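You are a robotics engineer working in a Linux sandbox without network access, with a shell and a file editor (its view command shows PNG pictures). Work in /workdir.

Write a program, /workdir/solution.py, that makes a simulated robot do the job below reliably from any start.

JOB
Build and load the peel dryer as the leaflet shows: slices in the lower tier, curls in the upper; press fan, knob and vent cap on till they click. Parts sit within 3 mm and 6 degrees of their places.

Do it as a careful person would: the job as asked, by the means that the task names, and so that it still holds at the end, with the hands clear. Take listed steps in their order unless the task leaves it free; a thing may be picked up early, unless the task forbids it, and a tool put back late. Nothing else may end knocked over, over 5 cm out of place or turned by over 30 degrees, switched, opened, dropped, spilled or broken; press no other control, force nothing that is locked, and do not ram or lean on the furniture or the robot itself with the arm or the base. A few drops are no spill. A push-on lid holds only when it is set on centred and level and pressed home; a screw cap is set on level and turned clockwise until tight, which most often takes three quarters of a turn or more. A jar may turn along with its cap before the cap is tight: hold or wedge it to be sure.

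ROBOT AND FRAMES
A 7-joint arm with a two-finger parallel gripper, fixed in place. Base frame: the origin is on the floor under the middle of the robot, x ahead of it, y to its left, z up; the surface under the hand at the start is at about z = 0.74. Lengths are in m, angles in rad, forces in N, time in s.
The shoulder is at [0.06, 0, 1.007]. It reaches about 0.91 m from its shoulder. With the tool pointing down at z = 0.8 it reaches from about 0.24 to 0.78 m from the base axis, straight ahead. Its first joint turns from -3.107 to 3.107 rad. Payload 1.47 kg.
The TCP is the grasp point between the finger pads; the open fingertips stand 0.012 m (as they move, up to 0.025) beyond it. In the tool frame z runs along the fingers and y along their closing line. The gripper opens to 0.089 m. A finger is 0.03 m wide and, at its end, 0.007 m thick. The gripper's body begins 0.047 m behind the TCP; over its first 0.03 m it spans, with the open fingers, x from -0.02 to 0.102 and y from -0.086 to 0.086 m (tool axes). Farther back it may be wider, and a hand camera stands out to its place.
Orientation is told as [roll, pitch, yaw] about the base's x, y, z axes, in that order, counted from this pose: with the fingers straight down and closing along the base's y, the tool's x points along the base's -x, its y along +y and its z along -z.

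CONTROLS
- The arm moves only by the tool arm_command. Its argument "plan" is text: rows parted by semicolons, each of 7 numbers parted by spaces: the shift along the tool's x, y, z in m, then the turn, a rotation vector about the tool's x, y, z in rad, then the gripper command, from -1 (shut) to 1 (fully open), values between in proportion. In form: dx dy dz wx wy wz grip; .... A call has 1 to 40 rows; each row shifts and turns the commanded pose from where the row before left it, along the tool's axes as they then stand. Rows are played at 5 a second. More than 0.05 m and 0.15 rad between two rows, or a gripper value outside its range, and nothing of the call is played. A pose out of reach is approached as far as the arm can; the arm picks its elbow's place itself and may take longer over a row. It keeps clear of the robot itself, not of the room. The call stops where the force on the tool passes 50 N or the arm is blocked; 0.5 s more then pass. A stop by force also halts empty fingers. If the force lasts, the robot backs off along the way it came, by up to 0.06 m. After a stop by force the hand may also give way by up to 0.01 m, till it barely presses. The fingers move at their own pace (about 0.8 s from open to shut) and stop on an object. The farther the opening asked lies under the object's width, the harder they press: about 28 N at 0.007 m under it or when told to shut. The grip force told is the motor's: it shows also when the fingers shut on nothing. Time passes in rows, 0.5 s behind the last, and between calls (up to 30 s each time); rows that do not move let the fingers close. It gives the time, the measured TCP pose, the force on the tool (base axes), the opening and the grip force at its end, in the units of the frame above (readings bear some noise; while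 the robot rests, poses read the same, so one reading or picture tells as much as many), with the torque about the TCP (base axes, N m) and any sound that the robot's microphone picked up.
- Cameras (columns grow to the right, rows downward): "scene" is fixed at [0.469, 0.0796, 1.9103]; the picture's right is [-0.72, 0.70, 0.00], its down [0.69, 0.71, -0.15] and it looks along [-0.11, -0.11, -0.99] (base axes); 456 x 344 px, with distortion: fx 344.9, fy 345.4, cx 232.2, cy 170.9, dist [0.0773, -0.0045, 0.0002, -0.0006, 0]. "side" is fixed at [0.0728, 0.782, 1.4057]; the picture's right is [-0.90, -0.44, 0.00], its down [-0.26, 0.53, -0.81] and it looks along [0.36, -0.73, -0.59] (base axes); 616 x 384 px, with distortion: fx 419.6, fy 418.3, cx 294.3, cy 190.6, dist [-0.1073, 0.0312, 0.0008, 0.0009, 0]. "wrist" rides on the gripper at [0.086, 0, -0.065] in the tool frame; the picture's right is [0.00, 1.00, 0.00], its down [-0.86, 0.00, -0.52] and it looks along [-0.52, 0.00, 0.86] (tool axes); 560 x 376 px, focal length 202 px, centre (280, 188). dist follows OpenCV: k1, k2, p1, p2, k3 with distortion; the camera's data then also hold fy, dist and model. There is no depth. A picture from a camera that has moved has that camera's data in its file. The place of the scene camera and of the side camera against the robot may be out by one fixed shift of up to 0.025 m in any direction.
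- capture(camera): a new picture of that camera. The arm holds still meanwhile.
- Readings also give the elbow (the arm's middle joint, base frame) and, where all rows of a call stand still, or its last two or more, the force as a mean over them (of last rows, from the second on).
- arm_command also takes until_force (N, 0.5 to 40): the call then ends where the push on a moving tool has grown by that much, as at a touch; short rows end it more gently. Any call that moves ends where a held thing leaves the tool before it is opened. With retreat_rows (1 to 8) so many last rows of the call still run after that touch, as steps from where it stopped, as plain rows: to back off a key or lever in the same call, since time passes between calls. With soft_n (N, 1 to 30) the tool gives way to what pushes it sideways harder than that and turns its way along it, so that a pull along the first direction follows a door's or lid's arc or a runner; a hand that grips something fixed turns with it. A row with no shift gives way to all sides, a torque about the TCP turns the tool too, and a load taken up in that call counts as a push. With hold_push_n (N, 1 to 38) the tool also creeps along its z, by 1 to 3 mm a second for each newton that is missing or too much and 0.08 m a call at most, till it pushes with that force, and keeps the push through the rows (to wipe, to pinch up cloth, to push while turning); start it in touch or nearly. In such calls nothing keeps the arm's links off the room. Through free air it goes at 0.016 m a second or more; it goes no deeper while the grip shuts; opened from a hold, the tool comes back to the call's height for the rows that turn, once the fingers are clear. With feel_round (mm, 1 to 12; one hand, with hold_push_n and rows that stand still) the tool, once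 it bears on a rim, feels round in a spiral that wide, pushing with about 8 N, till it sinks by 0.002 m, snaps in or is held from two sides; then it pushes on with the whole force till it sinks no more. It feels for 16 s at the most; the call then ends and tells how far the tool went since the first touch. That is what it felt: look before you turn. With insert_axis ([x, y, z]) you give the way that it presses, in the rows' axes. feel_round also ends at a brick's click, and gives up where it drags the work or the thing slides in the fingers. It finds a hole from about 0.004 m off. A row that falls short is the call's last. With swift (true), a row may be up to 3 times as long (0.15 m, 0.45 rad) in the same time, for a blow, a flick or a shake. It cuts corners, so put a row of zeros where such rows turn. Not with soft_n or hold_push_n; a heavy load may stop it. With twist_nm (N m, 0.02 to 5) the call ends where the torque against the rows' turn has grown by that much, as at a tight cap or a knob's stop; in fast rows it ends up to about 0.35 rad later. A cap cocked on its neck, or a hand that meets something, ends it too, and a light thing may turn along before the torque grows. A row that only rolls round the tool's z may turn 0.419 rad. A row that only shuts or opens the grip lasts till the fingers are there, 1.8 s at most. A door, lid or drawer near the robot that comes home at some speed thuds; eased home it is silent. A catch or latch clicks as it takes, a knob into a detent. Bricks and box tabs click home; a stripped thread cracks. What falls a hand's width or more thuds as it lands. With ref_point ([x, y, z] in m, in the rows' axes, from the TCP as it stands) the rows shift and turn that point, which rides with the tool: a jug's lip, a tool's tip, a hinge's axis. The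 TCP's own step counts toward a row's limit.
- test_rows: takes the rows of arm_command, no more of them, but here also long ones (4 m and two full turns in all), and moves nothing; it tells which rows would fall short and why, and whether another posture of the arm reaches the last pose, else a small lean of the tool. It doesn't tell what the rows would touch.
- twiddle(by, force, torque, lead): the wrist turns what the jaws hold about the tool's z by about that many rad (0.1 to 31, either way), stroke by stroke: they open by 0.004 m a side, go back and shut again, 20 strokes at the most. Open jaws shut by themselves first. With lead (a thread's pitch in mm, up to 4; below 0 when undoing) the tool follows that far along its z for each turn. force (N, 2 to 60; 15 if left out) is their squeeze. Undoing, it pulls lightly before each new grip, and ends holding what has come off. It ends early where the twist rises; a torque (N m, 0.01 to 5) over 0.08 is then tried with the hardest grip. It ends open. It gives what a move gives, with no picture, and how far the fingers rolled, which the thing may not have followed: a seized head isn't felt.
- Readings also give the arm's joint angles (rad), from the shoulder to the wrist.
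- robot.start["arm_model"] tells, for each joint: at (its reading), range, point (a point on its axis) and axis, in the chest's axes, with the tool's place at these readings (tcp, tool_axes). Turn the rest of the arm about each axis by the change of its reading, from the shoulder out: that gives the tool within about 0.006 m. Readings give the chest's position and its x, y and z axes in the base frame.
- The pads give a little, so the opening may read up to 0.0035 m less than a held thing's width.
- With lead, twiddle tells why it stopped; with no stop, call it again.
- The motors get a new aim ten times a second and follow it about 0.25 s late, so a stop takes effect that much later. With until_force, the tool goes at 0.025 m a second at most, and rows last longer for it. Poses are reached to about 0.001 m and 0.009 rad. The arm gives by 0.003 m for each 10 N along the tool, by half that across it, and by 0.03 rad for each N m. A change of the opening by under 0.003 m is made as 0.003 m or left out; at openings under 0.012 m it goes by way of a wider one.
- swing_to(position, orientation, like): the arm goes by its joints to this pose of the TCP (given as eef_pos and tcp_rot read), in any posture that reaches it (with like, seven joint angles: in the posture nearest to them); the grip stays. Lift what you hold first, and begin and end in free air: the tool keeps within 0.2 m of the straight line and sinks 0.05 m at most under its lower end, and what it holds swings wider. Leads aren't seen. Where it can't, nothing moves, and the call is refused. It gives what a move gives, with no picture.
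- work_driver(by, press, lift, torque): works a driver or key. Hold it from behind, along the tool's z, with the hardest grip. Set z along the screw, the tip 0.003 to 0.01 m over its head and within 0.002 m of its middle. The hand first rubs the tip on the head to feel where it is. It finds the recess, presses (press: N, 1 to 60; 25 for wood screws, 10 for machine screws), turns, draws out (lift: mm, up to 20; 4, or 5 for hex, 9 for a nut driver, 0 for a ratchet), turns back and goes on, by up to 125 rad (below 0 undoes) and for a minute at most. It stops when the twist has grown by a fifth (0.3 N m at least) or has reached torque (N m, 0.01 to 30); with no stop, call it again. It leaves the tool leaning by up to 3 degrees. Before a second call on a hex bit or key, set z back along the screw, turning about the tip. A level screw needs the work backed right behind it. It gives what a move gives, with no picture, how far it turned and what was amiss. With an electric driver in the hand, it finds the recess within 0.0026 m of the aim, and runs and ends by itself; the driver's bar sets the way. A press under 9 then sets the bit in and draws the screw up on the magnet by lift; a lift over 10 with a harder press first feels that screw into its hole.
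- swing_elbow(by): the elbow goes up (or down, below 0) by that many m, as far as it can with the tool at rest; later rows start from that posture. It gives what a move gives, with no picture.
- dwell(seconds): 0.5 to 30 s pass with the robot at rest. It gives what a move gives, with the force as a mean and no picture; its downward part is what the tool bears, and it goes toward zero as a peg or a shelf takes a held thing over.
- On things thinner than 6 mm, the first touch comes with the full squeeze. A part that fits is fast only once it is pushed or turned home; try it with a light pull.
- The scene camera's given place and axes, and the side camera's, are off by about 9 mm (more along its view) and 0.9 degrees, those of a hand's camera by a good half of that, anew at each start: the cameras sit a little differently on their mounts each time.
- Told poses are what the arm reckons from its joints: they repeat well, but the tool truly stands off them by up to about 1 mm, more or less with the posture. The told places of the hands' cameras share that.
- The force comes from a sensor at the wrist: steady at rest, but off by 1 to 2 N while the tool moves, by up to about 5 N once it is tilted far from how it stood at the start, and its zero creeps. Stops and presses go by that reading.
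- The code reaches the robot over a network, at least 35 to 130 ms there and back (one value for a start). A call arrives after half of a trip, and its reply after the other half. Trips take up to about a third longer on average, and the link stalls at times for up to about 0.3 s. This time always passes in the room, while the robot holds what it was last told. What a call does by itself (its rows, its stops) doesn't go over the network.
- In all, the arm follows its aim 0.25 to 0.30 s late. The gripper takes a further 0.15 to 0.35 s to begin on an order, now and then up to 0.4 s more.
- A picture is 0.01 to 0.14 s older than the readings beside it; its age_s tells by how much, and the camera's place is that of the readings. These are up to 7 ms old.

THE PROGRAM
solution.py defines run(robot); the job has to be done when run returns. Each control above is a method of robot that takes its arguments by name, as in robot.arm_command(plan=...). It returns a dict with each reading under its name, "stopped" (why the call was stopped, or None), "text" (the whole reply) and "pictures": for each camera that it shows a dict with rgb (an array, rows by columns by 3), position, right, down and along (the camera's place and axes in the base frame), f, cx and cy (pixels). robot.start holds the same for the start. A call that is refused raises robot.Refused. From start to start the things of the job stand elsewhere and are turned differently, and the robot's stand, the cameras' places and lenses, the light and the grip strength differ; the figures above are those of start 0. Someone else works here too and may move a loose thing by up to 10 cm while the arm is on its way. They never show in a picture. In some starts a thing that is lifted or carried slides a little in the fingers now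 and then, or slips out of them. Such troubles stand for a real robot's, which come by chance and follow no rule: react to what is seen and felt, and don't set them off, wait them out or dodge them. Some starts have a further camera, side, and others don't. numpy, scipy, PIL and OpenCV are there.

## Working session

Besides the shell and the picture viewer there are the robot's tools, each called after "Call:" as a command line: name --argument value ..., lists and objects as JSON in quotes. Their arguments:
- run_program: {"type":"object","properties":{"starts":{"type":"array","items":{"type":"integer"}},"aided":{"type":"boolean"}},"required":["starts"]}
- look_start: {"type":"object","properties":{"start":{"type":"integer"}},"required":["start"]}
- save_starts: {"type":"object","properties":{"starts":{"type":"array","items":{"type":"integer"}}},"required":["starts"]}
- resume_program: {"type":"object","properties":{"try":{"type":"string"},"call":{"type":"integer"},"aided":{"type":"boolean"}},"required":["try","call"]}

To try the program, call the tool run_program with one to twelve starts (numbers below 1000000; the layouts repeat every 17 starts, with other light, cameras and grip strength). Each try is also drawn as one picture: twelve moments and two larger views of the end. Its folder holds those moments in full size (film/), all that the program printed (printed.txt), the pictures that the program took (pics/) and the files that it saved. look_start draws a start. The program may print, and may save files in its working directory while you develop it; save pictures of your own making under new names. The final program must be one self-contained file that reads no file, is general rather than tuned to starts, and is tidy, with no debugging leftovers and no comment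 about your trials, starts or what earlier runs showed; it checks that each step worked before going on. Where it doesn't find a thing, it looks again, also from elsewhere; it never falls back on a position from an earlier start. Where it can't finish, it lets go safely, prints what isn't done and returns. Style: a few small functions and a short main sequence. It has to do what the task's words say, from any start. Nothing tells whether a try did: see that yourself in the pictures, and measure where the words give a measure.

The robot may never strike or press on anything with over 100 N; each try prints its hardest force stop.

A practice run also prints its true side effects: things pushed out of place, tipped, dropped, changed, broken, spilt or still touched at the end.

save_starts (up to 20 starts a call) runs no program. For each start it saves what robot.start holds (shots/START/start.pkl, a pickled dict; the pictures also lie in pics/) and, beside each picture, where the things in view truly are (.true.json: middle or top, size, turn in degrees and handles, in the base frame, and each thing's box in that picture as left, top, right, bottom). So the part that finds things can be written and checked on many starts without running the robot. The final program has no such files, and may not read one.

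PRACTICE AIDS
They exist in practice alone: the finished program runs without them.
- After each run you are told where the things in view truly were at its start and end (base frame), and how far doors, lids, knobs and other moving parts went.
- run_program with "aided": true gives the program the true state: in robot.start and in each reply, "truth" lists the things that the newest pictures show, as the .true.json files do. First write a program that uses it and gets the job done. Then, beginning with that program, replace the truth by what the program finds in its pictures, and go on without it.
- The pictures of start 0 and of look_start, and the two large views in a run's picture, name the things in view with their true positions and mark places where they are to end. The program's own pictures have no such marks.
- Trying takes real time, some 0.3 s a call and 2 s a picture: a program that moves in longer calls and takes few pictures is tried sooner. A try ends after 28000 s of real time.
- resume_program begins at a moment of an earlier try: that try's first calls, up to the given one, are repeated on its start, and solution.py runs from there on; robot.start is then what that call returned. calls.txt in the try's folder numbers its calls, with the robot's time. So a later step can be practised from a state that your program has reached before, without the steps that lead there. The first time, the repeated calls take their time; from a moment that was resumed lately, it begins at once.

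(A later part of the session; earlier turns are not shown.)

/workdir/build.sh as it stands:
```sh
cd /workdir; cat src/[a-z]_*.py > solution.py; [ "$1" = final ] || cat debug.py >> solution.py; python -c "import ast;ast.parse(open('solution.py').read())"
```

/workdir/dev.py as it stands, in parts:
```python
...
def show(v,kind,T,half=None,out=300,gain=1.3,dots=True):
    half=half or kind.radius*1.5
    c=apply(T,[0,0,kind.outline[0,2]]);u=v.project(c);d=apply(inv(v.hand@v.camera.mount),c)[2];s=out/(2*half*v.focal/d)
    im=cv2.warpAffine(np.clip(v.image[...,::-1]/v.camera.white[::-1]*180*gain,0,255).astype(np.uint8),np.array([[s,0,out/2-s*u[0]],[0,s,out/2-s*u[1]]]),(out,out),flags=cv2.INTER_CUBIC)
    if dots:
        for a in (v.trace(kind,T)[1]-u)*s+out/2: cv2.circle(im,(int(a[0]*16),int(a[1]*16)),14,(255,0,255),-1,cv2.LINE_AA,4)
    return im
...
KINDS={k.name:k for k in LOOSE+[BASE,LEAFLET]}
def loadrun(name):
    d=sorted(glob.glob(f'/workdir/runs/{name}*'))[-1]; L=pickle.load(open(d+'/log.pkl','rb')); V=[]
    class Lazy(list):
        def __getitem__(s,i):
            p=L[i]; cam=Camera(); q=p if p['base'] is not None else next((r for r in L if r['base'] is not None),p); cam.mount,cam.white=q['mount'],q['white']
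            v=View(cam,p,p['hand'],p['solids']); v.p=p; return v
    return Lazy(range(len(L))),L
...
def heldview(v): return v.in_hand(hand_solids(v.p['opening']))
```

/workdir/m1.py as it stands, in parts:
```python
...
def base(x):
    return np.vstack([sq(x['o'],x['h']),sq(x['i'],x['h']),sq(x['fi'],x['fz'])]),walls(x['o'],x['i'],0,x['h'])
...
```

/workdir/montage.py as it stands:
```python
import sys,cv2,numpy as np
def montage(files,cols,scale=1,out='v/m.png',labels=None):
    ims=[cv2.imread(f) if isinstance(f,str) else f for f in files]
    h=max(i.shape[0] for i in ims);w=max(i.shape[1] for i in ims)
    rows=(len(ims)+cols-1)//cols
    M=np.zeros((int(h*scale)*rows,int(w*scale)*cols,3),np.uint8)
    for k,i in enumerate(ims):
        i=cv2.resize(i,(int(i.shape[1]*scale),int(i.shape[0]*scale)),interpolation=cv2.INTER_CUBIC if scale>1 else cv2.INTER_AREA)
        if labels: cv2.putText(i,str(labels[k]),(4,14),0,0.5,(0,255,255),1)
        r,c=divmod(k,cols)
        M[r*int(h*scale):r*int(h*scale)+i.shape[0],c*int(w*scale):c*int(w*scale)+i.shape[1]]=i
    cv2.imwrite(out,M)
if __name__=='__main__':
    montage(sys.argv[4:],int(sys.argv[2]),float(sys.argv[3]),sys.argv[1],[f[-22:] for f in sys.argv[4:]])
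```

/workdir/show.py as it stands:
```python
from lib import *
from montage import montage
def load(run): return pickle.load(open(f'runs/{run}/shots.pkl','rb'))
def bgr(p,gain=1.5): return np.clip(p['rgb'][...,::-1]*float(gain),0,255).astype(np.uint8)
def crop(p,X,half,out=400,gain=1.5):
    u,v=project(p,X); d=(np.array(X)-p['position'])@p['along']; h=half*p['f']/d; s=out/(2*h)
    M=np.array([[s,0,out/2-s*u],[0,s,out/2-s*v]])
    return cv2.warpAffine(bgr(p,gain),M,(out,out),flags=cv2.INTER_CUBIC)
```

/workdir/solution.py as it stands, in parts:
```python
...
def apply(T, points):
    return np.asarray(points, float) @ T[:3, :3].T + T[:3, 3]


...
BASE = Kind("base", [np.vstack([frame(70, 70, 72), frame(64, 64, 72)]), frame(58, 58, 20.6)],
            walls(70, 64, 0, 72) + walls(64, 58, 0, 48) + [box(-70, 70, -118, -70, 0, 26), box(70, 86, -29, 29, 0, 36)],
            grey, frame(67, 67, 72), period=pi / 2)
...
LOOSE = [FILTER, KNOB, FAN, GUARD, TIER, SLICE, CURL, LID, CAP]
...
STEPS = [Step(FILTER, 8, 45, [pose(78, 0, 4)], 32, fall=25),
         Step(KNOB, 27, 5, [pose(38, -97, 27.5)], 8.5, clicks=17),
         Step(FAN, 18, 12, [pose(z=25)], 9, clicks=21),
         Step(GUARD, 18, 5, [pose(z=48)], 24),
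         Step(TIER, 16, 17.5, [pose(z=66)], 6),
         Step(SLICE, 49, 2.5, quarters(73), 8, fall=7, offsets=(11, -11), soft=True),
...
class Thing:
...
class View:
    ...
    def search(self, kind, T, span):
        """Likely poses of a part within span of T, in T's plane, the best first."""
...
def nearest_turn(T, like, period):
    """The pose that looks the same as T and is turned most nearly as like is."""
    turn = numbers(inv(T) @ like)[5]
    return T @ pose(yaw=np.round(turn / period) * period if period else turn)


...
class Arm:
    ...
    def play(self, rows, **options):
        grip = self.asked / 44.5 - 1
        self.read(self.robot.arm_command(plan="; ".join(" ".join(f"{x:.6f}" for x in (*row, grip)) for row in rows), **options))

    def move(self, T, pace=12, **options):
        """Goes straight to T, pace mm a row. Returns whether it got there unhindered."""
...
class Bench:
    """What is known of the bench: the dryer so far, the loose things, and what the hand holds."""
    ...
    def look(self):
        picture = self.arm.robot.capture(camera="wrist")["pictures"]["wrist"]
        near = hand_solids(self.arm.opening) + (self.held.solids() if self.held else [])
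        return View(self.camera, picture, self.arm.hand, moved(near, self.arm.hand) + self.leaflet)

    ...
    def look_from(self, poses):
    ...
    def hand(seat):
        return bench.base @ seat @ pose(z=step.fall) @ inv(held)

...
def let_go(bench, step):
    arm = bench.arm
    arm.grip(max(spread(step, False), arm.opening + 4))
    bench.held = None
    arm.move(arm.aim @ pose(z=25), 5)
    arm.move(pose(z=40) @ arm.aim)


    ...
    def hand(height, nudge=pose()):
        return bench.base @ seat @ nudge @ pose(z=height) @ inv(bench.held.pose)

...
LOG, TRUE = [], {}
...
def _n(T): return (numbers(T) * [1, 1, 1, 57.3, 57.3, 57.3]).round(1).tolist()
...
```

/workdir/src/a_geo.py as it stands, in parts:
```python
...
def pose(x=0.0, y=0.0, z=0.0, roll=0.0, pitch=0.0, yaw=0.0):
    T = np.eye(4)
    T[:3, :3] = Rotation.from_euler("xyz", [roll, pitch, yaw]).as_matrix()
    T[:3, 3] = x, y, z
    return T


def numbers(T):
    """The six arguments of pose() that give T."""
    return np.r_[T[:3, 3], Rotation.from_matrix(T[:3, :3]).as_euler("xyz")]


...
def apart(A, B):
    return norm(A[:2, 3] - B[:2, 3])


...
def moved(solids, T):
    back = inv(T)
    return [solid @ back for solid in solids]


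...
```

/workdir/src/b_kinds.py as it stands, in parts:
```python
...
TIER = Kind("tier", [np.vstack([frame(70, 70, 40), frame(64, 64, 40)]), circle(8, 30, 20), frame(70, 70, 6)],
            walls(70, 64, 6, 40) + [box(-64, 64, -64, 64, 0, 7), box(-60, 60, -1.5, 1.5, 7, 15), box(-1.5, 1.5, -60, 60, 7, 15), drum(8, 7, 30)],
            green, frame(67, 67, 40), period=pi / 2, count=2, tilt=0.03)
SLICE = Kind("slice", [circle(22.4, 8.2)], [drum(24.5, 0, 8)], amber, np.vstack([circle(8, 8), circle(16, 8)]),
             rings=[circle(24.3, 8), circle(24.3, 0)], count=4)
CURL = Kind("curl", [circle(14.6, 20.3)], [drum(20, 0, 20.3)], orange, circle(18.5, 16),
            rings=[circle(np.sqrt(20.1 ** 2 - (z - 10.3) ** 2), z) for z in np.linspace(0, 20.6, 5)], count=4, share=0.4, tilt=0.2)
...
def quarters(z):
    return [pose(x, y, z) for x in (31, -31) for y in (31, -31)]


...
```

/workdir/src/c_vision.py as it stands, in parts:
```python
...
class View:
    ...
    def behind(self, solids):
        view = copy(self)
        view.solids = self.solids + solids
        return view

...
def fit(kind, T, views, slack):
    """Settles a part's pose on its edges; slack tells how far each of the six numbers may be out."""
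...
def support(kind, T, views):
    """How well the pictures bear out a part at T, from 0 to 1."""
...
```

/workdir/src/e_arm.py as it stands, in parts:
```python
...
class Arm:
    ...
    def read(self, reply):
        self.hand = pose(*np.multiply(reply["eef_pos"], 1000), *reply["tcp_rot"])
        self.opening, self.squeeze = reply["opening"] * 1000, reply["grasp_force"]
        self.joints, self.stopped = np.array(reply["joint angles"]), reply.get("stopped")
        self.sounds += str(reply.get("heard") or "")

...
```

View /workdir/v/a.png

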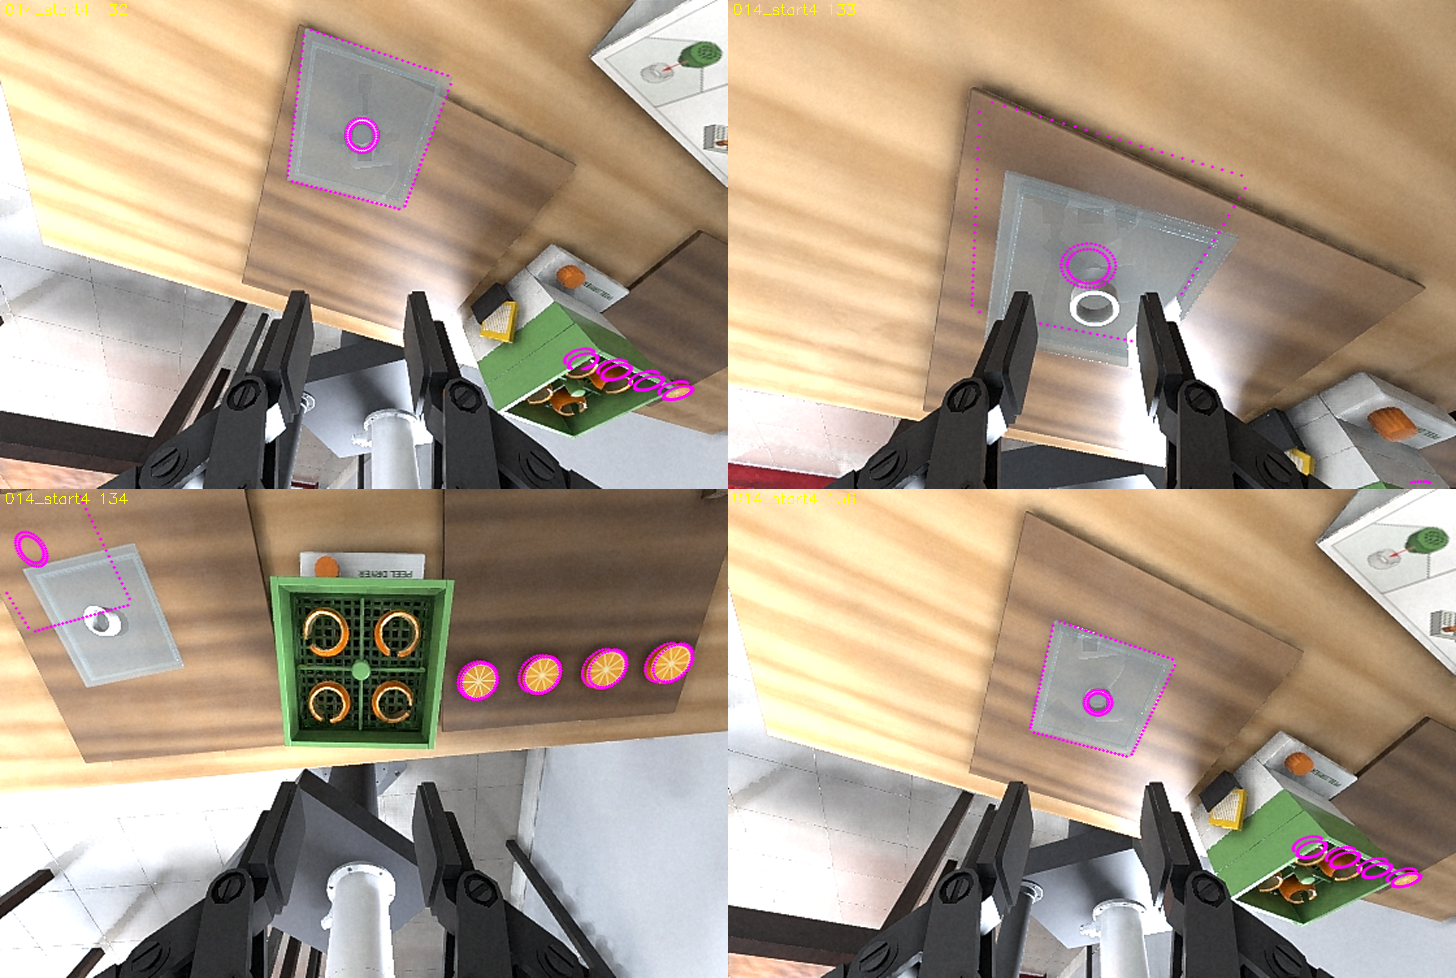

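```bash
cd /workdir && f() { awk -v s="STEP $2" '/^STEP/{on=0} $0==s{on=1} on' runs/$1/log.txt | grep -v -e "(5,)" -e "(2,)" -e "stopped in row.*force on" -e "track" -e "let_go" -e seat_part | sed 's/{.until_force.: \([0-9.]*\)}/\1N/; s/, /,/g' | awk '!/grip plan/ || ++n%3==0' | cut -c1-170; }; f 014_start1 slice | grep -v "pic"; f 014_start1 curl | head -50
```

```text
STEP slice
  take call 346
    loose [('slice',594,-9,756,0,0.91),('slice',537,48,756,0,0.89),('slice',480,105,755,0,0.85),('slice',425,161,755,0,0.84),('curl',498,188,747,1,0.8),('curl',400,72,744
      grip 59 -> 59.1 0.0
    grip plan [-9.5,-5.5,25.3,0.0,0.0,-150.0] part [424.4,160.7,756.2,-0.1,0.1,-0.0] cpu 2.6
      move (2.5,) 5N True left [0.8,0.2,0.5] F [0.6,-0.5,-0.3]
      grip 47 -> 47.9 1.9
      grip 53 -> 52.9 0.0
      grip 46 -> 47.3 3.6
    held [-0.0,0.0,-0.0] [-0.0,-0.7,-0.0] 0.7 open 47.3 3.2
    held [0.0,0.0,0.0] [-0.1,-0.1,-0.0] 0.74 open 47.3 3.4
      move (0.6,) 3N True left [-0.3,0.8,0.3] F [0.4,-0.2,-0.5]
      grip 53.5 -> 53.2 0.1
  inspect 1 right
  take call 372
    loose [('slice',537,48,755,0,0.92),('slice',479,104,755,0,0.85),('curl',548,151,746,3,0.82),('curl',498,188,747,3,0.78),('curl',400,72,744,23,0.68)]
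      grip 59 -> 59.1 0.1
    grip plan [10.6,-2.8,25.3,0.0,0.0,165.0] part [481.3,104.1,756.1,-0.0,-0.0,0.0] cpu 2.2
      move (2.5,) 5N True left [0.6,0.0,0.2] F [0.5,-0.5,-0.3]
      grip 47 -> 47.9 2.1
    held [-0.0,-0.0,-0.0] [0.7,-0.2,0.1] 0.7 open 47.9 2.0
    held [-0.0,0.0,-0.0] [-0.3,-0.1,0.1] 0.79 open 47.9 1.9
      move (0.6,) 3N True left [0.3,0.6,-1.0] F [0.2,-0.5,-0.5]
      grip 53.5 -> 53.5 0.1
  inspect 2 right
  take call 395
    loose [('slice',537,47,755,0,0.91),('curl',547,151,746,2,0.85),('curl',496,188,747,11,0.75),('curl',571,-78,749,24,0.68),('curl',399,70,743,16,0.66)]
      grip 59 -> 58.8 0.1
    grip plan [-11.0,0.0,25.3,0.0,0.0,180.0] part [536.8,47.3,755.2,-0.1,0.0,-0.0] cpu 1.6
      move (2.5,) 5N True left [0.1,-0.2,-0.1] F [0.1,-0.6,-0.5]
      grip 47 -> 47.9 2.7
    held [0.0,-0.0,-0.0] [0.1,0.4,-0.1] 0.58 open 47.9 3.1
    held [0.0,-0.0,-0.0] [-0.0,0.1,-0.1] 0.35 open 47.9 3.0
      move (0.6,) 3N True left [-0.1,0.7,0.4] F [0.2,-0.4,-0.6]
      grip 53.5 -> 53.5 0.1
  inspect 3 right
  take call 418
    loose [('slice',592,-9,755,0,0.84),('curl',544,152,746,11,0.77),('curl',495,189,747,10,0.67),('curl',570,-79,748,20,0.66)]
      grip 59 -> 58.8 0.0
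    grip plan [11.0,-0.0,25.3,0.0,0.0,180.0] part [593.3,-9.2,754.5,-0.1,0.0,-0.0] cpu 0.9
      move (2.5,) 5N True left [0.5,0.0,-0.0] F [0.3,-0.6,-0.5]
      grip 47 -> 48.4 3.1
    held [-0.0,0.0,0.0] [0.8,0.6,-0.1] 0.81 open 48.4 2.9
    held [-0.0,-0.0,0.0] [0.1,-0.2,-0.1] 0.82 open 48.4 3.2
      move (0.6,) 3N True left [-0.1,0.0,0.1] F [0.2,-0.7,-0.3]
      grip 53.5 -> 54.0 0.0
  inspect 3 right
  take call 441
   !! plan_grip there is no way to grip the slice
   !! take there is no way to grip the slice
  recover call 441
      grip 58.0 -> 58.0 0.0
  inspect 3 right
   !! carry_out the slice could not be fitted
STEP curl
  take call 472
    pic 117 call 474 t 828.2 [482.5,150.1,925.8,-4.1,1.2,-126.0]
    loose [('curl',498,185,748,18,0.78),('curl',547,150,746,3,0.77),('curl',399,71,742,23,0.66),('curl',570,-78,746,20,0.47)]
      grip 49.5 -> 49.3 0.0
    pic 118 call 477 t 847.7 [500.3,202.5,822.7,0.2,-2.0,83.8]
    grip plan [0.0,7.0,30.4,0.0,0.0,90.0] part [497.8,189.5,748.7,3.9,2.6,-9.7] cpu 2.7
      move (2.5,) 5N True left [-0.2,0.1,0.1] F [-0.1,-0.4,-0.1]
      grip 37.5 -> 38.9 4.5
    pic 119 call 485 t 864.2 [421.6,375.4,960.8,0.1,0.1,-179.8]
    held [-0.5,2.2,-0.0] [-0.5,0.3,-0.1] 0.56 open 38.9 3.7
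    pic 120 call 487 t 867.9 [452.7,375.9,899.3,0.7,-2.4,-179.8]
    held [-0.8,1.8,-0.0] [-0.3,-0.4,-0.2] 0.51 open 38.9 4.1
      move (0.6,) 3N True left [0.6,0.5,-0.3] F [-0.3,-0.5,-0.1]
      grip 44.0 -> 44.5 0.0
    pic 121 call 494 t 880.1 [380.6,339.0,996.8,0.0,11.6,-133.5]
    pic 122 call 496 t 881.5 [439.6,401.3,966.6,0.0,11.3,-133.6]
  inspect 1 right
  take call 496
    pic 123 call 498 t 889.6 [500.8,125.3,928.1,-1.8,-2.1,-160.0]
    loose [('curl',547,149,746,1,0.81),('curl',398,70,741,22,0.61),('curl',572,-80,745,25,0.55)]
      grip 49.5 -> 49.3 0.0
    pic 124 call 501 t 897.1 [539.9,147.2,821.1,0.8,-0.9,-160.4]
    grip plan [-6.1,-3.5,30.4,0.0,0.0,-150.0] part [547.1,149.5,747.3,0.1,-0.7,-6.2] cpu 1.8
      move (2.5,) 5N True left [0.1,-0.1,-0.2] F [-0.1,-0.6,0.1]
      grip 37.5 -> 38.9 2.5
    pic 125 call 509 t 912.2 [414.1,383.5,960.9,0.3,-0.3,-90.0]
    held [-0.3,-0.2,0.0] [-0.0,0.1,0.1] 0.68 open 38.4 2.8
    pic 126 call 511 t 916.0 [415.1,412.5,899.9,-0.1,0.1,-90.2]
    held [0.3,0.1,0.0] [-0.1,0.1,0.1] 0.62 open 38.4 2.4
      heard None stopped stopped in row 14: the held thing left the tool; the commanded pose is now the measured one [0.0,-0.5,0.2] [0.06,-0.01,0.01]
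      move (0.6,) 3N False left [-0.4,-0.5,0.5] F [0.0,-0.5,0.2]
      grip 44.0 -> 44.5 0.1
    pic 127 call 518 t 929.1 [381.0,339.6,997.4,0.1,11.4,-133.6]
    pic 128 call 520 t 930.5 [440.3,401.5,966.6,0.0,11.2,-133.5]
  inspect 0 right
  take call 520
    pic 129 call 522 t 941.3 [304.8,382.0,956.7,2.9,43.2,-179.1]
    loose [('curl',414,422,843,3,0.8),('curl',461,376,845,15,0.76),('cap',706,180,748,0,0.73),('curl',401,69,742,22,0.66),('curl',572,-81,744,24,0.53)]
      grip 49.5 -> 49.3 0.0
   !! plan_grip there is no way to grip the curl
   !! take there is no way to grip the curl
  recover call 523
      grip 53.3 -> 53.2 0.1
    pic 130 call 528 t 957.0 [381.0,338.7,997.5,0.0,11.5,-133.3]
    pic 131 call 530 t 958.4 [439.9,400.5,968.0,0.0,11.4,-133.4]
  inspect 1 right
  take call 530
   !! plan_grip there is no way to grip the curl
   !! take there is no way to grip the curl
```

```bash
cd /workdir && cat > t.py <<'E'
exec(open('dev.py').read())
ims=[];lab=[]
V,L=loadrun('014_start1')
for i,k,z in ((105,SLICE,73),(106,SLICE,73),(107,SLICE,73),(120,CURL,107),(126,CURL,107),(127,CURL,107),(128,CURL,107),(129,CURL,107)):
    v=V[i]; B=L[i]['base']
    ims.append(show(v,k,B@pose(z=z),half=85,out=420,dots=False)); lab.append(str(i))
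montage(ims,4,1,'v/a.png',lab)
for i in (108,129): print([(t[0],(numbers(inv(L[i]['base'])@t[1])*[1,1,1,57,57,57]).round(1),round(t[2],2)) for t in L[i]['loose'] if apart(t[1],L[i]['base'])<80])
E
python t.py
```

```text
[('slice', array([-29.9, -27.8,  74.1,  -0. ,   0. ,  -0. ]), np.float64(0.84))]
[('slice', array([-30.5, -27.3,  74.1,  -0. ,   0.1,   0.2]), np.float64(0.83)), ('curl', array([-32.6,  29. , 104. , -10.8,  -2.9,   1.2]), np.float64(0.8)), ('curl', array([ 29.9,  29.2, 104.5,  -6.2,   3.1,  -1.3]), np.float64(0.77))]
```

View /workdir/v/a.png

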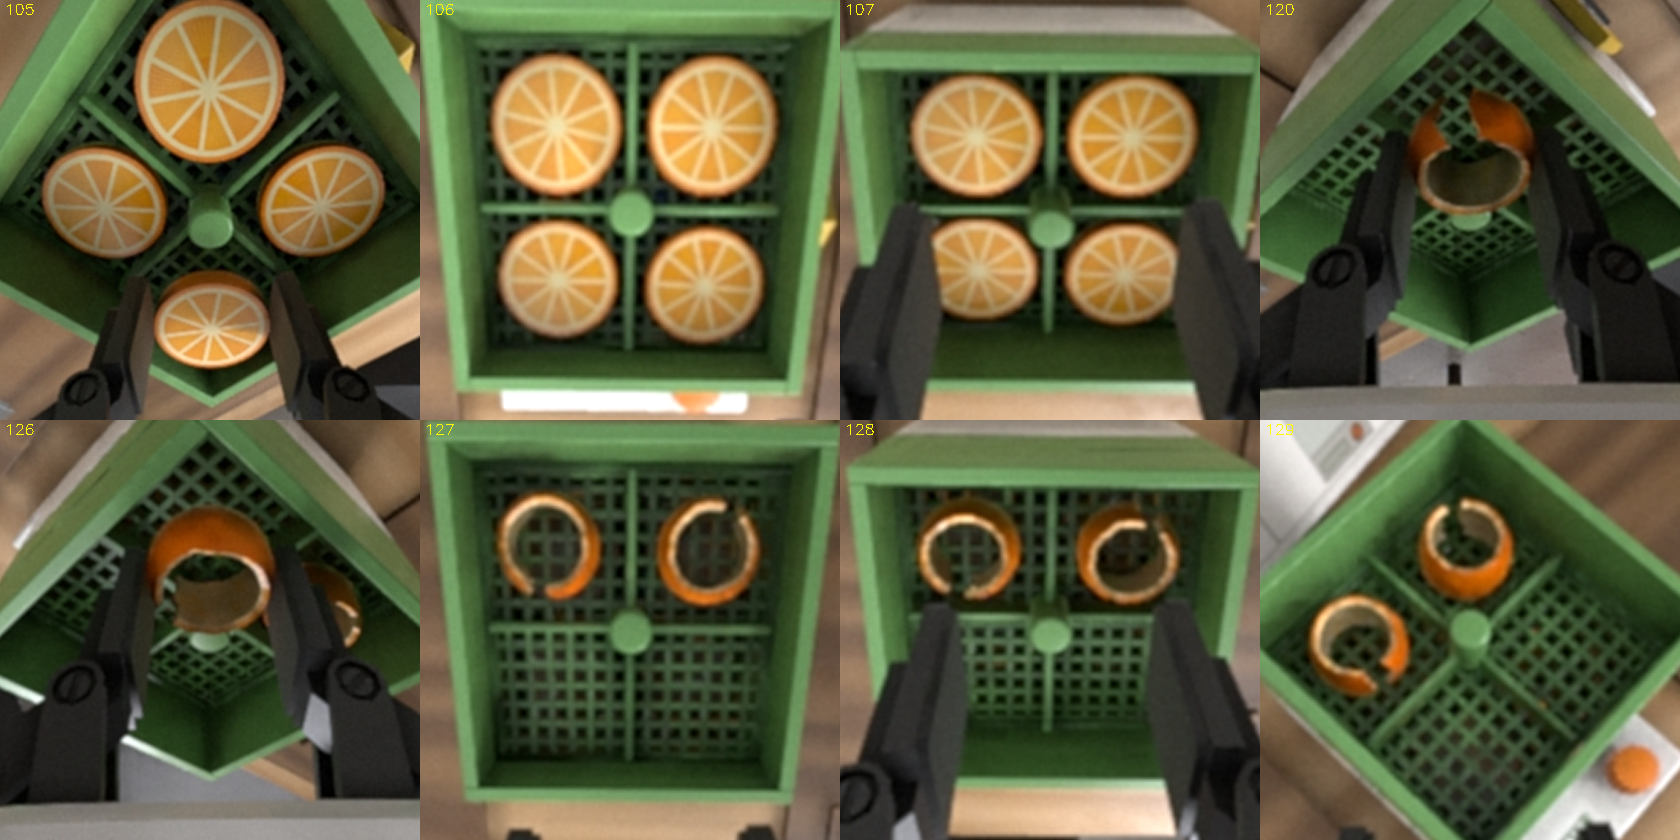

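```bash
cd /workdir && cat > t.py <<'E'
exec(open('dev.py').read())
for run in ('014_start0','014_start1','014_start4','014_start8'):
    V,L=loadrun(run)
    for i in range(2,len(L)-3):
        h=L[i]['held']
        if h and h[0] in('slice','curl') and L[i-1]['held'] and not L[i+1]['held']:
            k=KINDS[h[0]]; z=73 if k is SLICE else 107
            B=L[i+3]['base']; at=inv(B)@L[i]['hand']@h[1]
            seat=min(quarters(z),key=lambda s:apart(s,at))
            if apart(seat,at)>5: continue
            vs=[V[i+1].behind(moved(TIER.solids,B@pose(z=z-7))),V[i+2].behind(moved(TIER.solids,B@pose(z=z-7)))]
            T=fit(k,B@seat,vs,[4,4,.3,.003,.003,0]); T2=fit(k,B@seat,vs,[4,4,3,.1,.1,0])
            e=(inv(B)@T-seat)[:3,3]; R=(inv(B)@L[i]['hand'])[:3,:3]; eh=R.T@e
            u=seat[:2,3]/norm(seat[:2,3])
            print(run,i,h[0],'seat',seat[:2,3],'err',e[:2].round(1),'u %.1f'%(u@e[:2]),'hand xy',eh[:2].round(1),'held',(numbers(h[1])*[1,1,1,57,57,57]).round(1)[:5],'free',((numbers(inv(B)@T2)-numbers(seat))*[1,1,1,57,57,57]).round(1)[:5],round(support(k,T,vs),2),round(support(k,T2,vs),2))
E
python t.py
```

```text
014_start0 74 slice seat [-31.  31.] err [-0.1 -0.4] u -0.2 hand xy [ 0.2 -0.4] held [-11.1   0.3 -26.7  -0.    0. ] free [-0.2 -0.6 -1.9 -1.7  0.3] 0.92 0.91
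014_start0 80 slice seat [31. 31.] err [0. 0.] u 0.0 hand xy [-0. -0.] held [-11.4   0.1 -26.   -0.   -0.1] free [ 0.1  0.  -1.3 -0.2  0.1] 0.94 0.94
014_start0 86 slice seat [-31. -31.] err [-0.5  0.6] u -0.1 hand xy [-0.1 -0.8] held [ 11.3   0.7 -25.4   0.   -0.1] free [-0.7  0.3 -1.7 -2.2 -0.1] 0.91 0.91
014_start0 92 slice seat [ 31. -31.] err [-1.6  2.2] u -2.7 hand xy [-2.7  0.5] held [ 12.8   0.2 -28.2   0.   -1.1] free [-1.2  1.  -1.   3.5  4.3] 0.93 0.85
014_start0 105 curl seat [31. 31.] err [-0.2  0.4] u 0.2 hand xy [-0.2 -0.5] held [ -6.6   0.4 -30.8   0.4   0.3] free [-0.4  0.7 -1.   1.5  1.2] 0.74 0.75
014_start0 111 curl seat [-31. -31.] err [0.2 1.2] u -1.0 hand xy [-1.  -0.7] held [  7.6   0.3 -30.6   0.6   2.5] free [ 0.3  1.4 -0.7  2.  -0.6] 0.79 0.79
014_start0 117 curl seat [-31.  31.] err [-1.7  0.7] u 1.7 hand xy [-1.7 -0.7] held [ -6.6   0.4 -30.8  -0.1   0.5] free [-1.3  0.9 -0.9  0.9 -2. ] 0.75 0.75
014_start0 123 curl seat [ 31. -31.] err [-1.4  2.1] u -2.5 hand xy [-2.5  0.5] held [  8.6   0.5 -32.4  -0.2   1.7] free [-1.5  2.4 -0.4  1.7  0.3] 0.78 0.79
014_start1 87 slice seat [-31.  31.] err [1.4 0.4] u -0.7 hand xy [0.7 1.3] held [-11.5  -0.6 -25.3  -0.    0.1] free [ 1.7 -0.4 -2.2 -3.2  1.2] 0.91 0.9
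014_start1 93 slice seat [ 31. -31.] err [0.5 0.8] u -0.2 hand xy [-0.2  0.9] held [ 11.1  -0.5 -25.3   0.1   0.1] free [ 0.4  0.4  0.9 -3.5 -0.1] 0.84 0.9
014_start1 99 slice seat [31. 31.] err [-0.5  0.4] u -0.1 hand xy [ 0.1 -0.7] held [-11.    0.6 -25.9  -0.1  -0.1] free [ 0.1 -0.  -1.8 -2.2 -1.8] 0.91 0.91
014_start1 105 slice seat [-31. -31.] err [1.2 3. ] u -3.0 hand xy [-3.  -1.2] held [ 11.3   0.5 -25.8   0.1  -0.2] free [ 1.1  2.2  0.4 -4.3  0.8] 0.82 0.92
014_start1 120 curl seat [31. 31.] err [-0.4  0.1] u -0.2 hand xy [ 0.2 -0.3] held [ -7.4   0.6 -30.6  -2.3  -0.7] free [-0.8  0.4 -0.8  1.7  2.2] 0.73 0.75
014_start1 126 curl seat [-31.  31.] err [-2.1  1.3] u 2.4 hand xy [-2.4 -0.6] held [ -7.2   0.2 -30.7   0.1   0.2] free [-2.   1.8 -1.1  2.1 -0.9] 0.75 0.76
014_start4 111 curl seat [31. 31.] err [-0.3  0.1] u -0.2 hand xy [-0.2  0.3] held [  7.7   0.2 -30.7  -0.8   1.4] free [-0.6 -0.1 -0.5 -1.6  0.9] 0.78 0.78
014_start4 117 curl seat [-31. -31.] err [-0.5 -0.7] u 0.9 hand xy [-0.9 -0.1] held [ -6.1   0.4 -32.3   0.    0.7] free [-0.3 -0.7 -1.2 -0.5 -1.4] 0.81 0.82
014_start4 123 curl seat [ 31. -31.] err [ 0.8 -0.7] u 1.0 hand xy [-1. -0.] held [ -7.2   0.3 -30.2  -0.3   0.4] free [ 0.5 -0.6 -1.1 -0.6  1.2] 0.81 0.82
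014_start4 129 curl seat [-31.  31.] err [ 0.2 -1.3] u -1.1 hand xy [-1.1  0.8] held [  7.8   0.5 -31.1   0.4   0.9] free [ 0.2 -1.4 -0.8 -1.7  0. ] 0.84 0.86
014_start8 70 slice seat [-31. -31.] err [1.  0.4] u -1.0 hand xy [-1.   0.4] held [ 11.4   0.6 -25.5  -0.    0.2] free [ 0.7 -0.4 -1.6 -4.8  1.3] 0.88 0.94
014_start8 76 slice seat [31. 31.] err [0.9 1.8] u 2.0 hand xy [-2.  -0.6] held [ -9.    0.5 -28.2   0.5   1.6] free [ 0.9  1.8 -0.6 -0.4  0.4] 0.93 0.93
014_start8 82 slice seat [-31.  31.] err [-0.9  1. ] u 1.4 hand xy [-1.4  0.1] held [ -9.3   0.5 -28.2   0.2  -1.2] free [-1.1  0.9 -1.4 -1.1  0.4] 0.91 0.92
014_start8 88 slice seat [ 31. -31.] err [-1.7  1.4] u -2.2 hand xy [-2.2 -0.2] held [ 12.8   0.4 -26.1  -0.    0.1] free [-1.6  0.5 -1.3  3.3  4.3] 0.91 0.85
014_start8 119 curl seat [-31. -31.] err [-0.5  1.3] u -0.5 hand xy [-0.5 -1.2] held [  7.9   0.5 -30.7  -0.5   1.1] free [-0.3  1.5 -0.3  1.6 -1.2] 0.77 0.78
014_start8 125 curl seat [31. 31.] err [1.4 0.3] u 1.2 hand xy [-1.2  0.8] held [ -6.8   0.2 -30.5   0.1   1.2] free [ 1.3  0.5 -0.9  1.2  0.6] 0.76 0.77
014_start8 131 curl seat [-31.  31.] err [-0.5 -1.8] u -0.9 hand xy [ 0.9 -1.6] held [ -6.4   0.3 -30.9  -1.2   1.2] free [-0.1 -1.7 -1.4  0.6 -1.9] 0.76 0.78
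014_start8 137 curl seat [ 31. -31.] err [1.8 0.5] u 0.9 hand xy [0.9 1.7] held [  6.7   1.  -30.4  -1.3  -0.3] free [ 1.5  0.5 -1.7 -3.4 -8.5] 0.4 0.62
```

```bash
cd /workdir && python - <<'E'
from show import *
S=load('002_start0')
def cr(i,x,y,h,out=800):
    im=bgr(S[i],1.9); s=out/(2*h)
    M=np.array([[-s,0,out/2+s*x],[0,-s,out/2+s*y]])
    return cv2.warpAffine(im,M,(out,out),flags=cv2.INTER_CUBIC)
montage([cr(7,335,120,50),cr(6,253,120,50)],2,1,'v/a.png',['a','b'])
E
```

```text
(no output)
```

View /workdir/v/a.png

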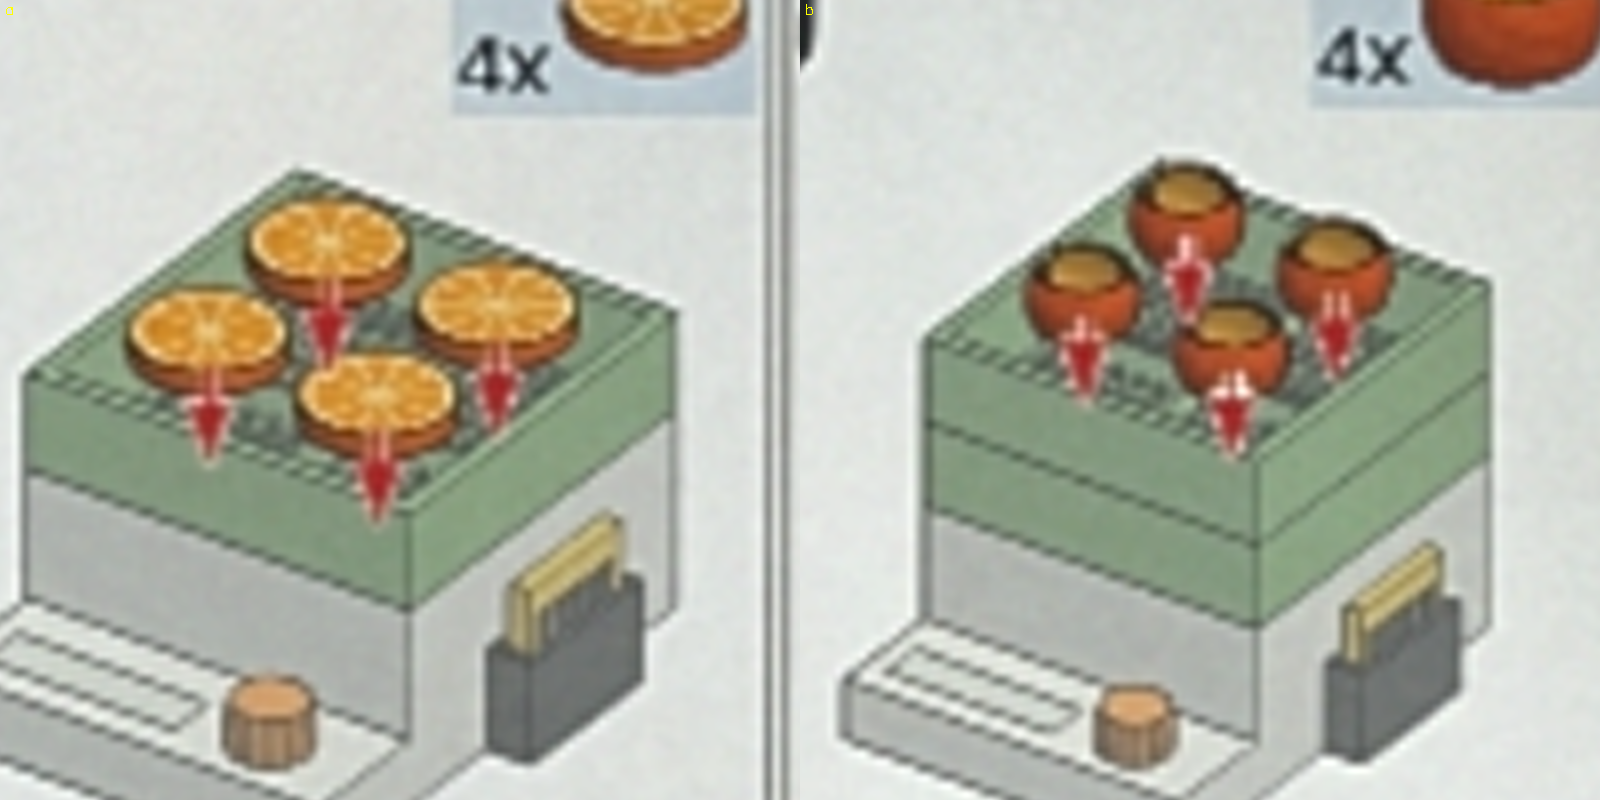

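```bash
cd /workdir
cat > t.py <<'E'
exec(open('dev.py').read())
ims=[];lab=[]
for run,idx,k in (('014_start4',(108,109,110,111),CURL),('014_start0',(77,78,79,80),SLICE)):
    V,L=loadrun(run)
    T=L[idx[2]]['held'][1]
    P=min((t[1] for t in L[idx[1]]['loose'] if t[0]==k.name),key=lambda T:apart(T,L[idx[1]]['hand']))
    P=pose(*P[:2,3],748 if k is CURL else 755)
    vs=[V[idx[0]],V[idx[1]]]
    P=fit(k,P,vs,[4,4,.01,.001,.001,0]); print(numbers(P), numbers(fit(k,P,vs,[4,4,4,.001,.001,0])))
    for i in idx[:2]: ims.append(show(V[i],k,P@pose(z=0),half=32,out=520))
    for i in idx[3:]: ims.append(show(heldview(V[i]),k,L[i+1]['held'][1] if L[i+1]['held'] else L[i]['held'][1],half=32,out=520))
montage(ims,3,1,'v/a.png',['']*6)
E
python t.py
```

```text
[556.08911086 109.1739588  748.00013896   0.00000242  -0.00003118  -0.        ] [556.19001205 109.21371532 748.23720325   0.00000647  -0.00006578  -0.        ]
[ 362.55872183 -265.90697283  755.00026566    0.00001877    0.00000201   -0.        ] [ 362.76906384 -265.9881501   755.57654335    0.000036     -0.00003855   -0.        ]
```

View /workdir/v/a.png

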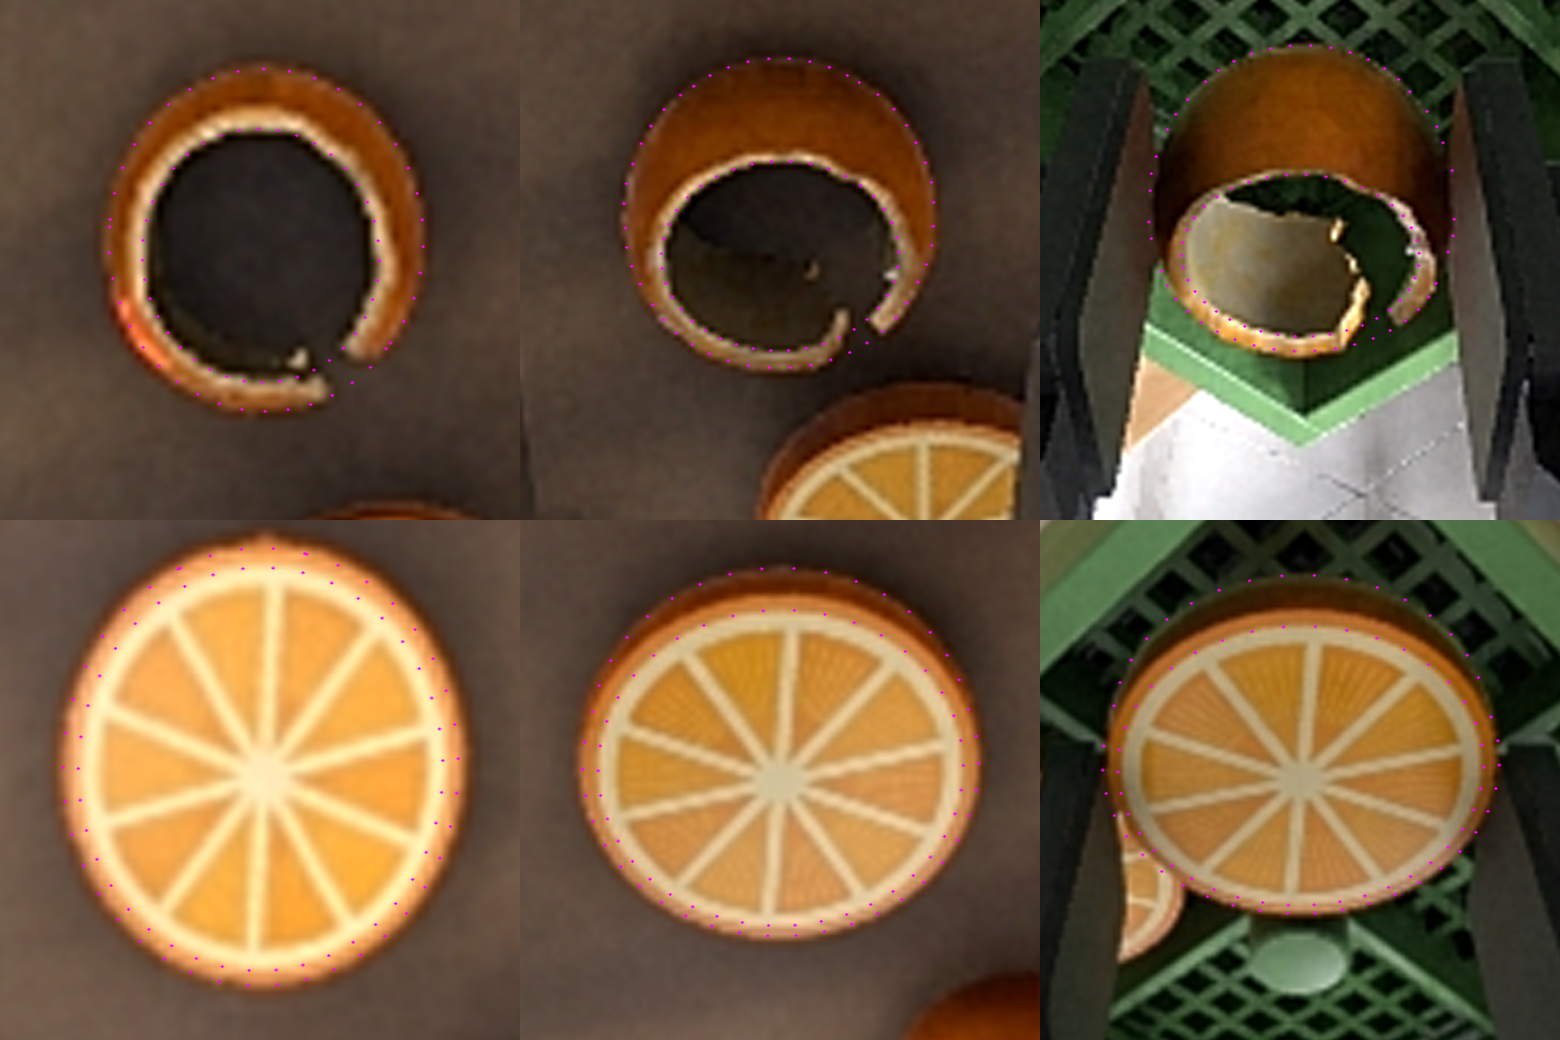

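```bash
cd /workdir && sed -n 28,42p runs/014_start0/calls.txt | cut -c1-150; grep "pic 13 " runs/014_start0/log.txt; cat exp_head.py | head -30; ls shots | head -3; python - <<'E'
import pickle,glob
s=pickle.load(open(sorted(glob.glob('shots/*/start.pkl'))[0],'rb')); print(s.keys())
E
```

```text
28 75.6 s arm_command
29 77.5 s arm_command
30 79.2 s arm_command
31 81.6 s swing_to
32 81.7 s capture
33 85.3 s arm_command
34 85.4 s capture
35 87.4 s arm_command
36 89.6 s arm_command
37 90.5 s arm_command
38 91.8 s arm_command
39 91.9 s capture
40 93.9 s arm_command
41 96.3 s arm_command
42 97.2 s arm_command
    pic 13 call 34 t 85.3 [465.5, -97.9, 862.7, -0.1, 0.2, -179.5]
def rep(tag,o):
    extra=[l for l in o['text'].split('\n') if l.split(':')[0] not in ('time','eef_pos','tcp_rot','force','torque','opening','grasp_force','joint angles','elbow','chest position','chest axes') and not l.startswith('joints')]
    print(' ',tag,'t',o['time'],o['eef_pos'],o['tcp_rot'],'F',o['force'],'T',o['torque'],o['opening'],o['grasp_force'],extra,{k:o[k] for k in o if k in ('sound','stopped')})
def tip(w): return 0.012+np.sqrt(0.055**2-(w/2-0.009)**2)-0.042
def settle(a,p,R=None):
    R=a.R if R is None else R
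    for k in range(4):
        e=np.array(p)-a.last['eef_pos']; w=Rot.from_matrix(rot_of(a.last['tcp_rot']).T@R).as_rotvec()
        if k and np.abs(e).max()<0.00015 and np.abs(w).max()<0.002: break
        n=int(np.ceil(np.linalg.norm(e)/0.01+1e-9))
        a.play([np.r_[R.T@e/n,w/n,a.g]]*n+[np.r_[np.zeros(6),a.g]])
    return k
def touch(a,d,f=3,step=0.001,**k):
    return a.play([np.r_[a.R.T@[0,0,-step],0,0,0,a.g]]*int(round(d/step)),until_force=f,**k)
0
1
10
dict_keys(['stopped', 'text', 'time', 'eef_pos', 'tcp_rot', 'force', 'torque', 'opening', 'grasp_force', 'joint angles', 'elbow', 'chest position', 'chest axes', 'pictures', 'arm_model'])
```

```bash
cd /workdir && cat > resume.py <<'E'
"""usage: resume.py run picindex script.py  -> solution.py that restores the bench as it was at that picture and runs script's main(bench)"""
import sys,pickle,base64,glob,subprocess,re,numpy as np
run,i,script=sys.argv[1],int(sys.argv[2]),sys.argv[3]
d=sorted(glob.glob(f'/workdir/runs/{run}*'))[-1]; p=pickle.load(open(d+'/log.pkl','rb'))[i]
state={k:p.get(k) for k in ('hand','opening','base','held','built','loose','mount','white','leaflet','asked','origin','aim')}
n=int(re.search(r'start(\d+)',d).group(1))
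state['start']=p.get('start') or {k:v for k,v in pickle.load(open(f'/workdir/shots/{n}/start.pkl','rb')).items() if k!='pictures'}
call=int(re.search(rf'pic {i} call (\d+)',open(d+'/log.txt').read()).group(1))
subprocess.run('sh build.sh',shell=True)
open('solution.py','a').write(f'''
import base64
STATE=pickle.loads(base64.b64decode({base64.b64encode(pickle.dumps(state))!r}))
KINDS={{k.name:k for k in LOOSE+[BASE]}}
class Proxy:
    def __init__(s,r): s.r=r; s.start={{**STATE['start'],**r.start}}; s.start.update(eef_pos=(STATE['hand'][:3,3]/1000).tolist(),tcp_rot=numbers(STATE['hand'])[3:].tolist(),opening=STATE['opening']/1000)
    def __getattr__(s,n): return getattr(s.r,n)
def run(robot):
    b=Bench(Proxy(robot)); S=STATE
    b.camera.mount,b.camera.white,b.base,b.leaflet,b.origin=S['mount'],S['white'],S['base'],S['leaflet'],S['origin']
    b.built=[Thing(KINDS[k],T) for k,T in S['built']]; b.loose=[Thing(KINDS[k],T,s) for k,T,s in S['loose']]
    b.held=S['held'] and Thing(KINDS[S['held'][0]],S['held'][1])
    b.arm.asked=S['asked'] if S['asked'] is not None else max(0,S['opening']-8*bool(S['held']))
    b.arm.play(np.zeros((1,6)))
    try: main(b)
    except Exception: print(traceback.format_exc()[-900:])
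    finally: pickle.dump(LOG, open('log.pkl', 'wb'))
'''+open(script).read())
print('resume',d.split('/')[-1],'call',call)
E
cat > x.py <<'E'
def main(b):
    arm=b.arm; step=STEPS[0]
    origin=pose(78.7,0,38)
    turn=nearest_turn(np.eye(4),inv(b.base)@arm.hand@b.held.pose,pi)
    def rock(dx,dy,z,phi,th): return b.base@origin@pose(4+dx,25+dy,z,roll=-radians(th),pitch=radians(phi))@pose(-4,-25)@turn@inv(b.held.pose)
    def rep(tag):
        P=inv(b.base@origin)@arm.hand@b.held.pose@inv(turn)
        print(tag,_n(P),'corner',apply(P,[4,25,0]).round(1),arm.last['force'],arm.last['torque'],(arm.stopped or '')[:25])
    for k,(dx,dy) in enumerate(((0,0),(0.5,0),(-0.5,0),(0,1))):
        arm.move(rock(dx,dy,3,0,0),2); rep('hover')
        arm.move(rock(dx,dy,-9,0,0),0.6,until_force=4); rep('straight')
        arm.move(pose(z=12)@arm.aim,3)
    for k in range(2):
        arm.move(rock(-2,-3,4,9,5),2); rep('tilted')
        for w in ((-2,-3,-1.2,9,5),(0.8,-3,-1.5,9,5),(0.8,-3,-3,0,5),(0.5,1.2,-3,0,5),(0.3,1.2,-4,0,0),(0,0,-7,0,0),(0,0,-11,0,0)):
            arm.move(rock(*w),0.8,until_force=8); rep(str(w))
        v=b.look()
        if k==0: arm.move(pose(z=20)@arm.aim,3)
    let_go(b,step)
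    b.look()
    spot=b.base@pose(78,0,40)
    b.look_from([pose(*spot[:3,3],yaw=numbers(b.base)[5]+pi)@pose(0,0,140),pose(*spot[:3,3],yaw=numbers(b.base)[5]+pi)@pose(-60,0,120)])
E
python resume.py 014_start0 13 x.py
```

```text
resume 014_start0 call 34
```

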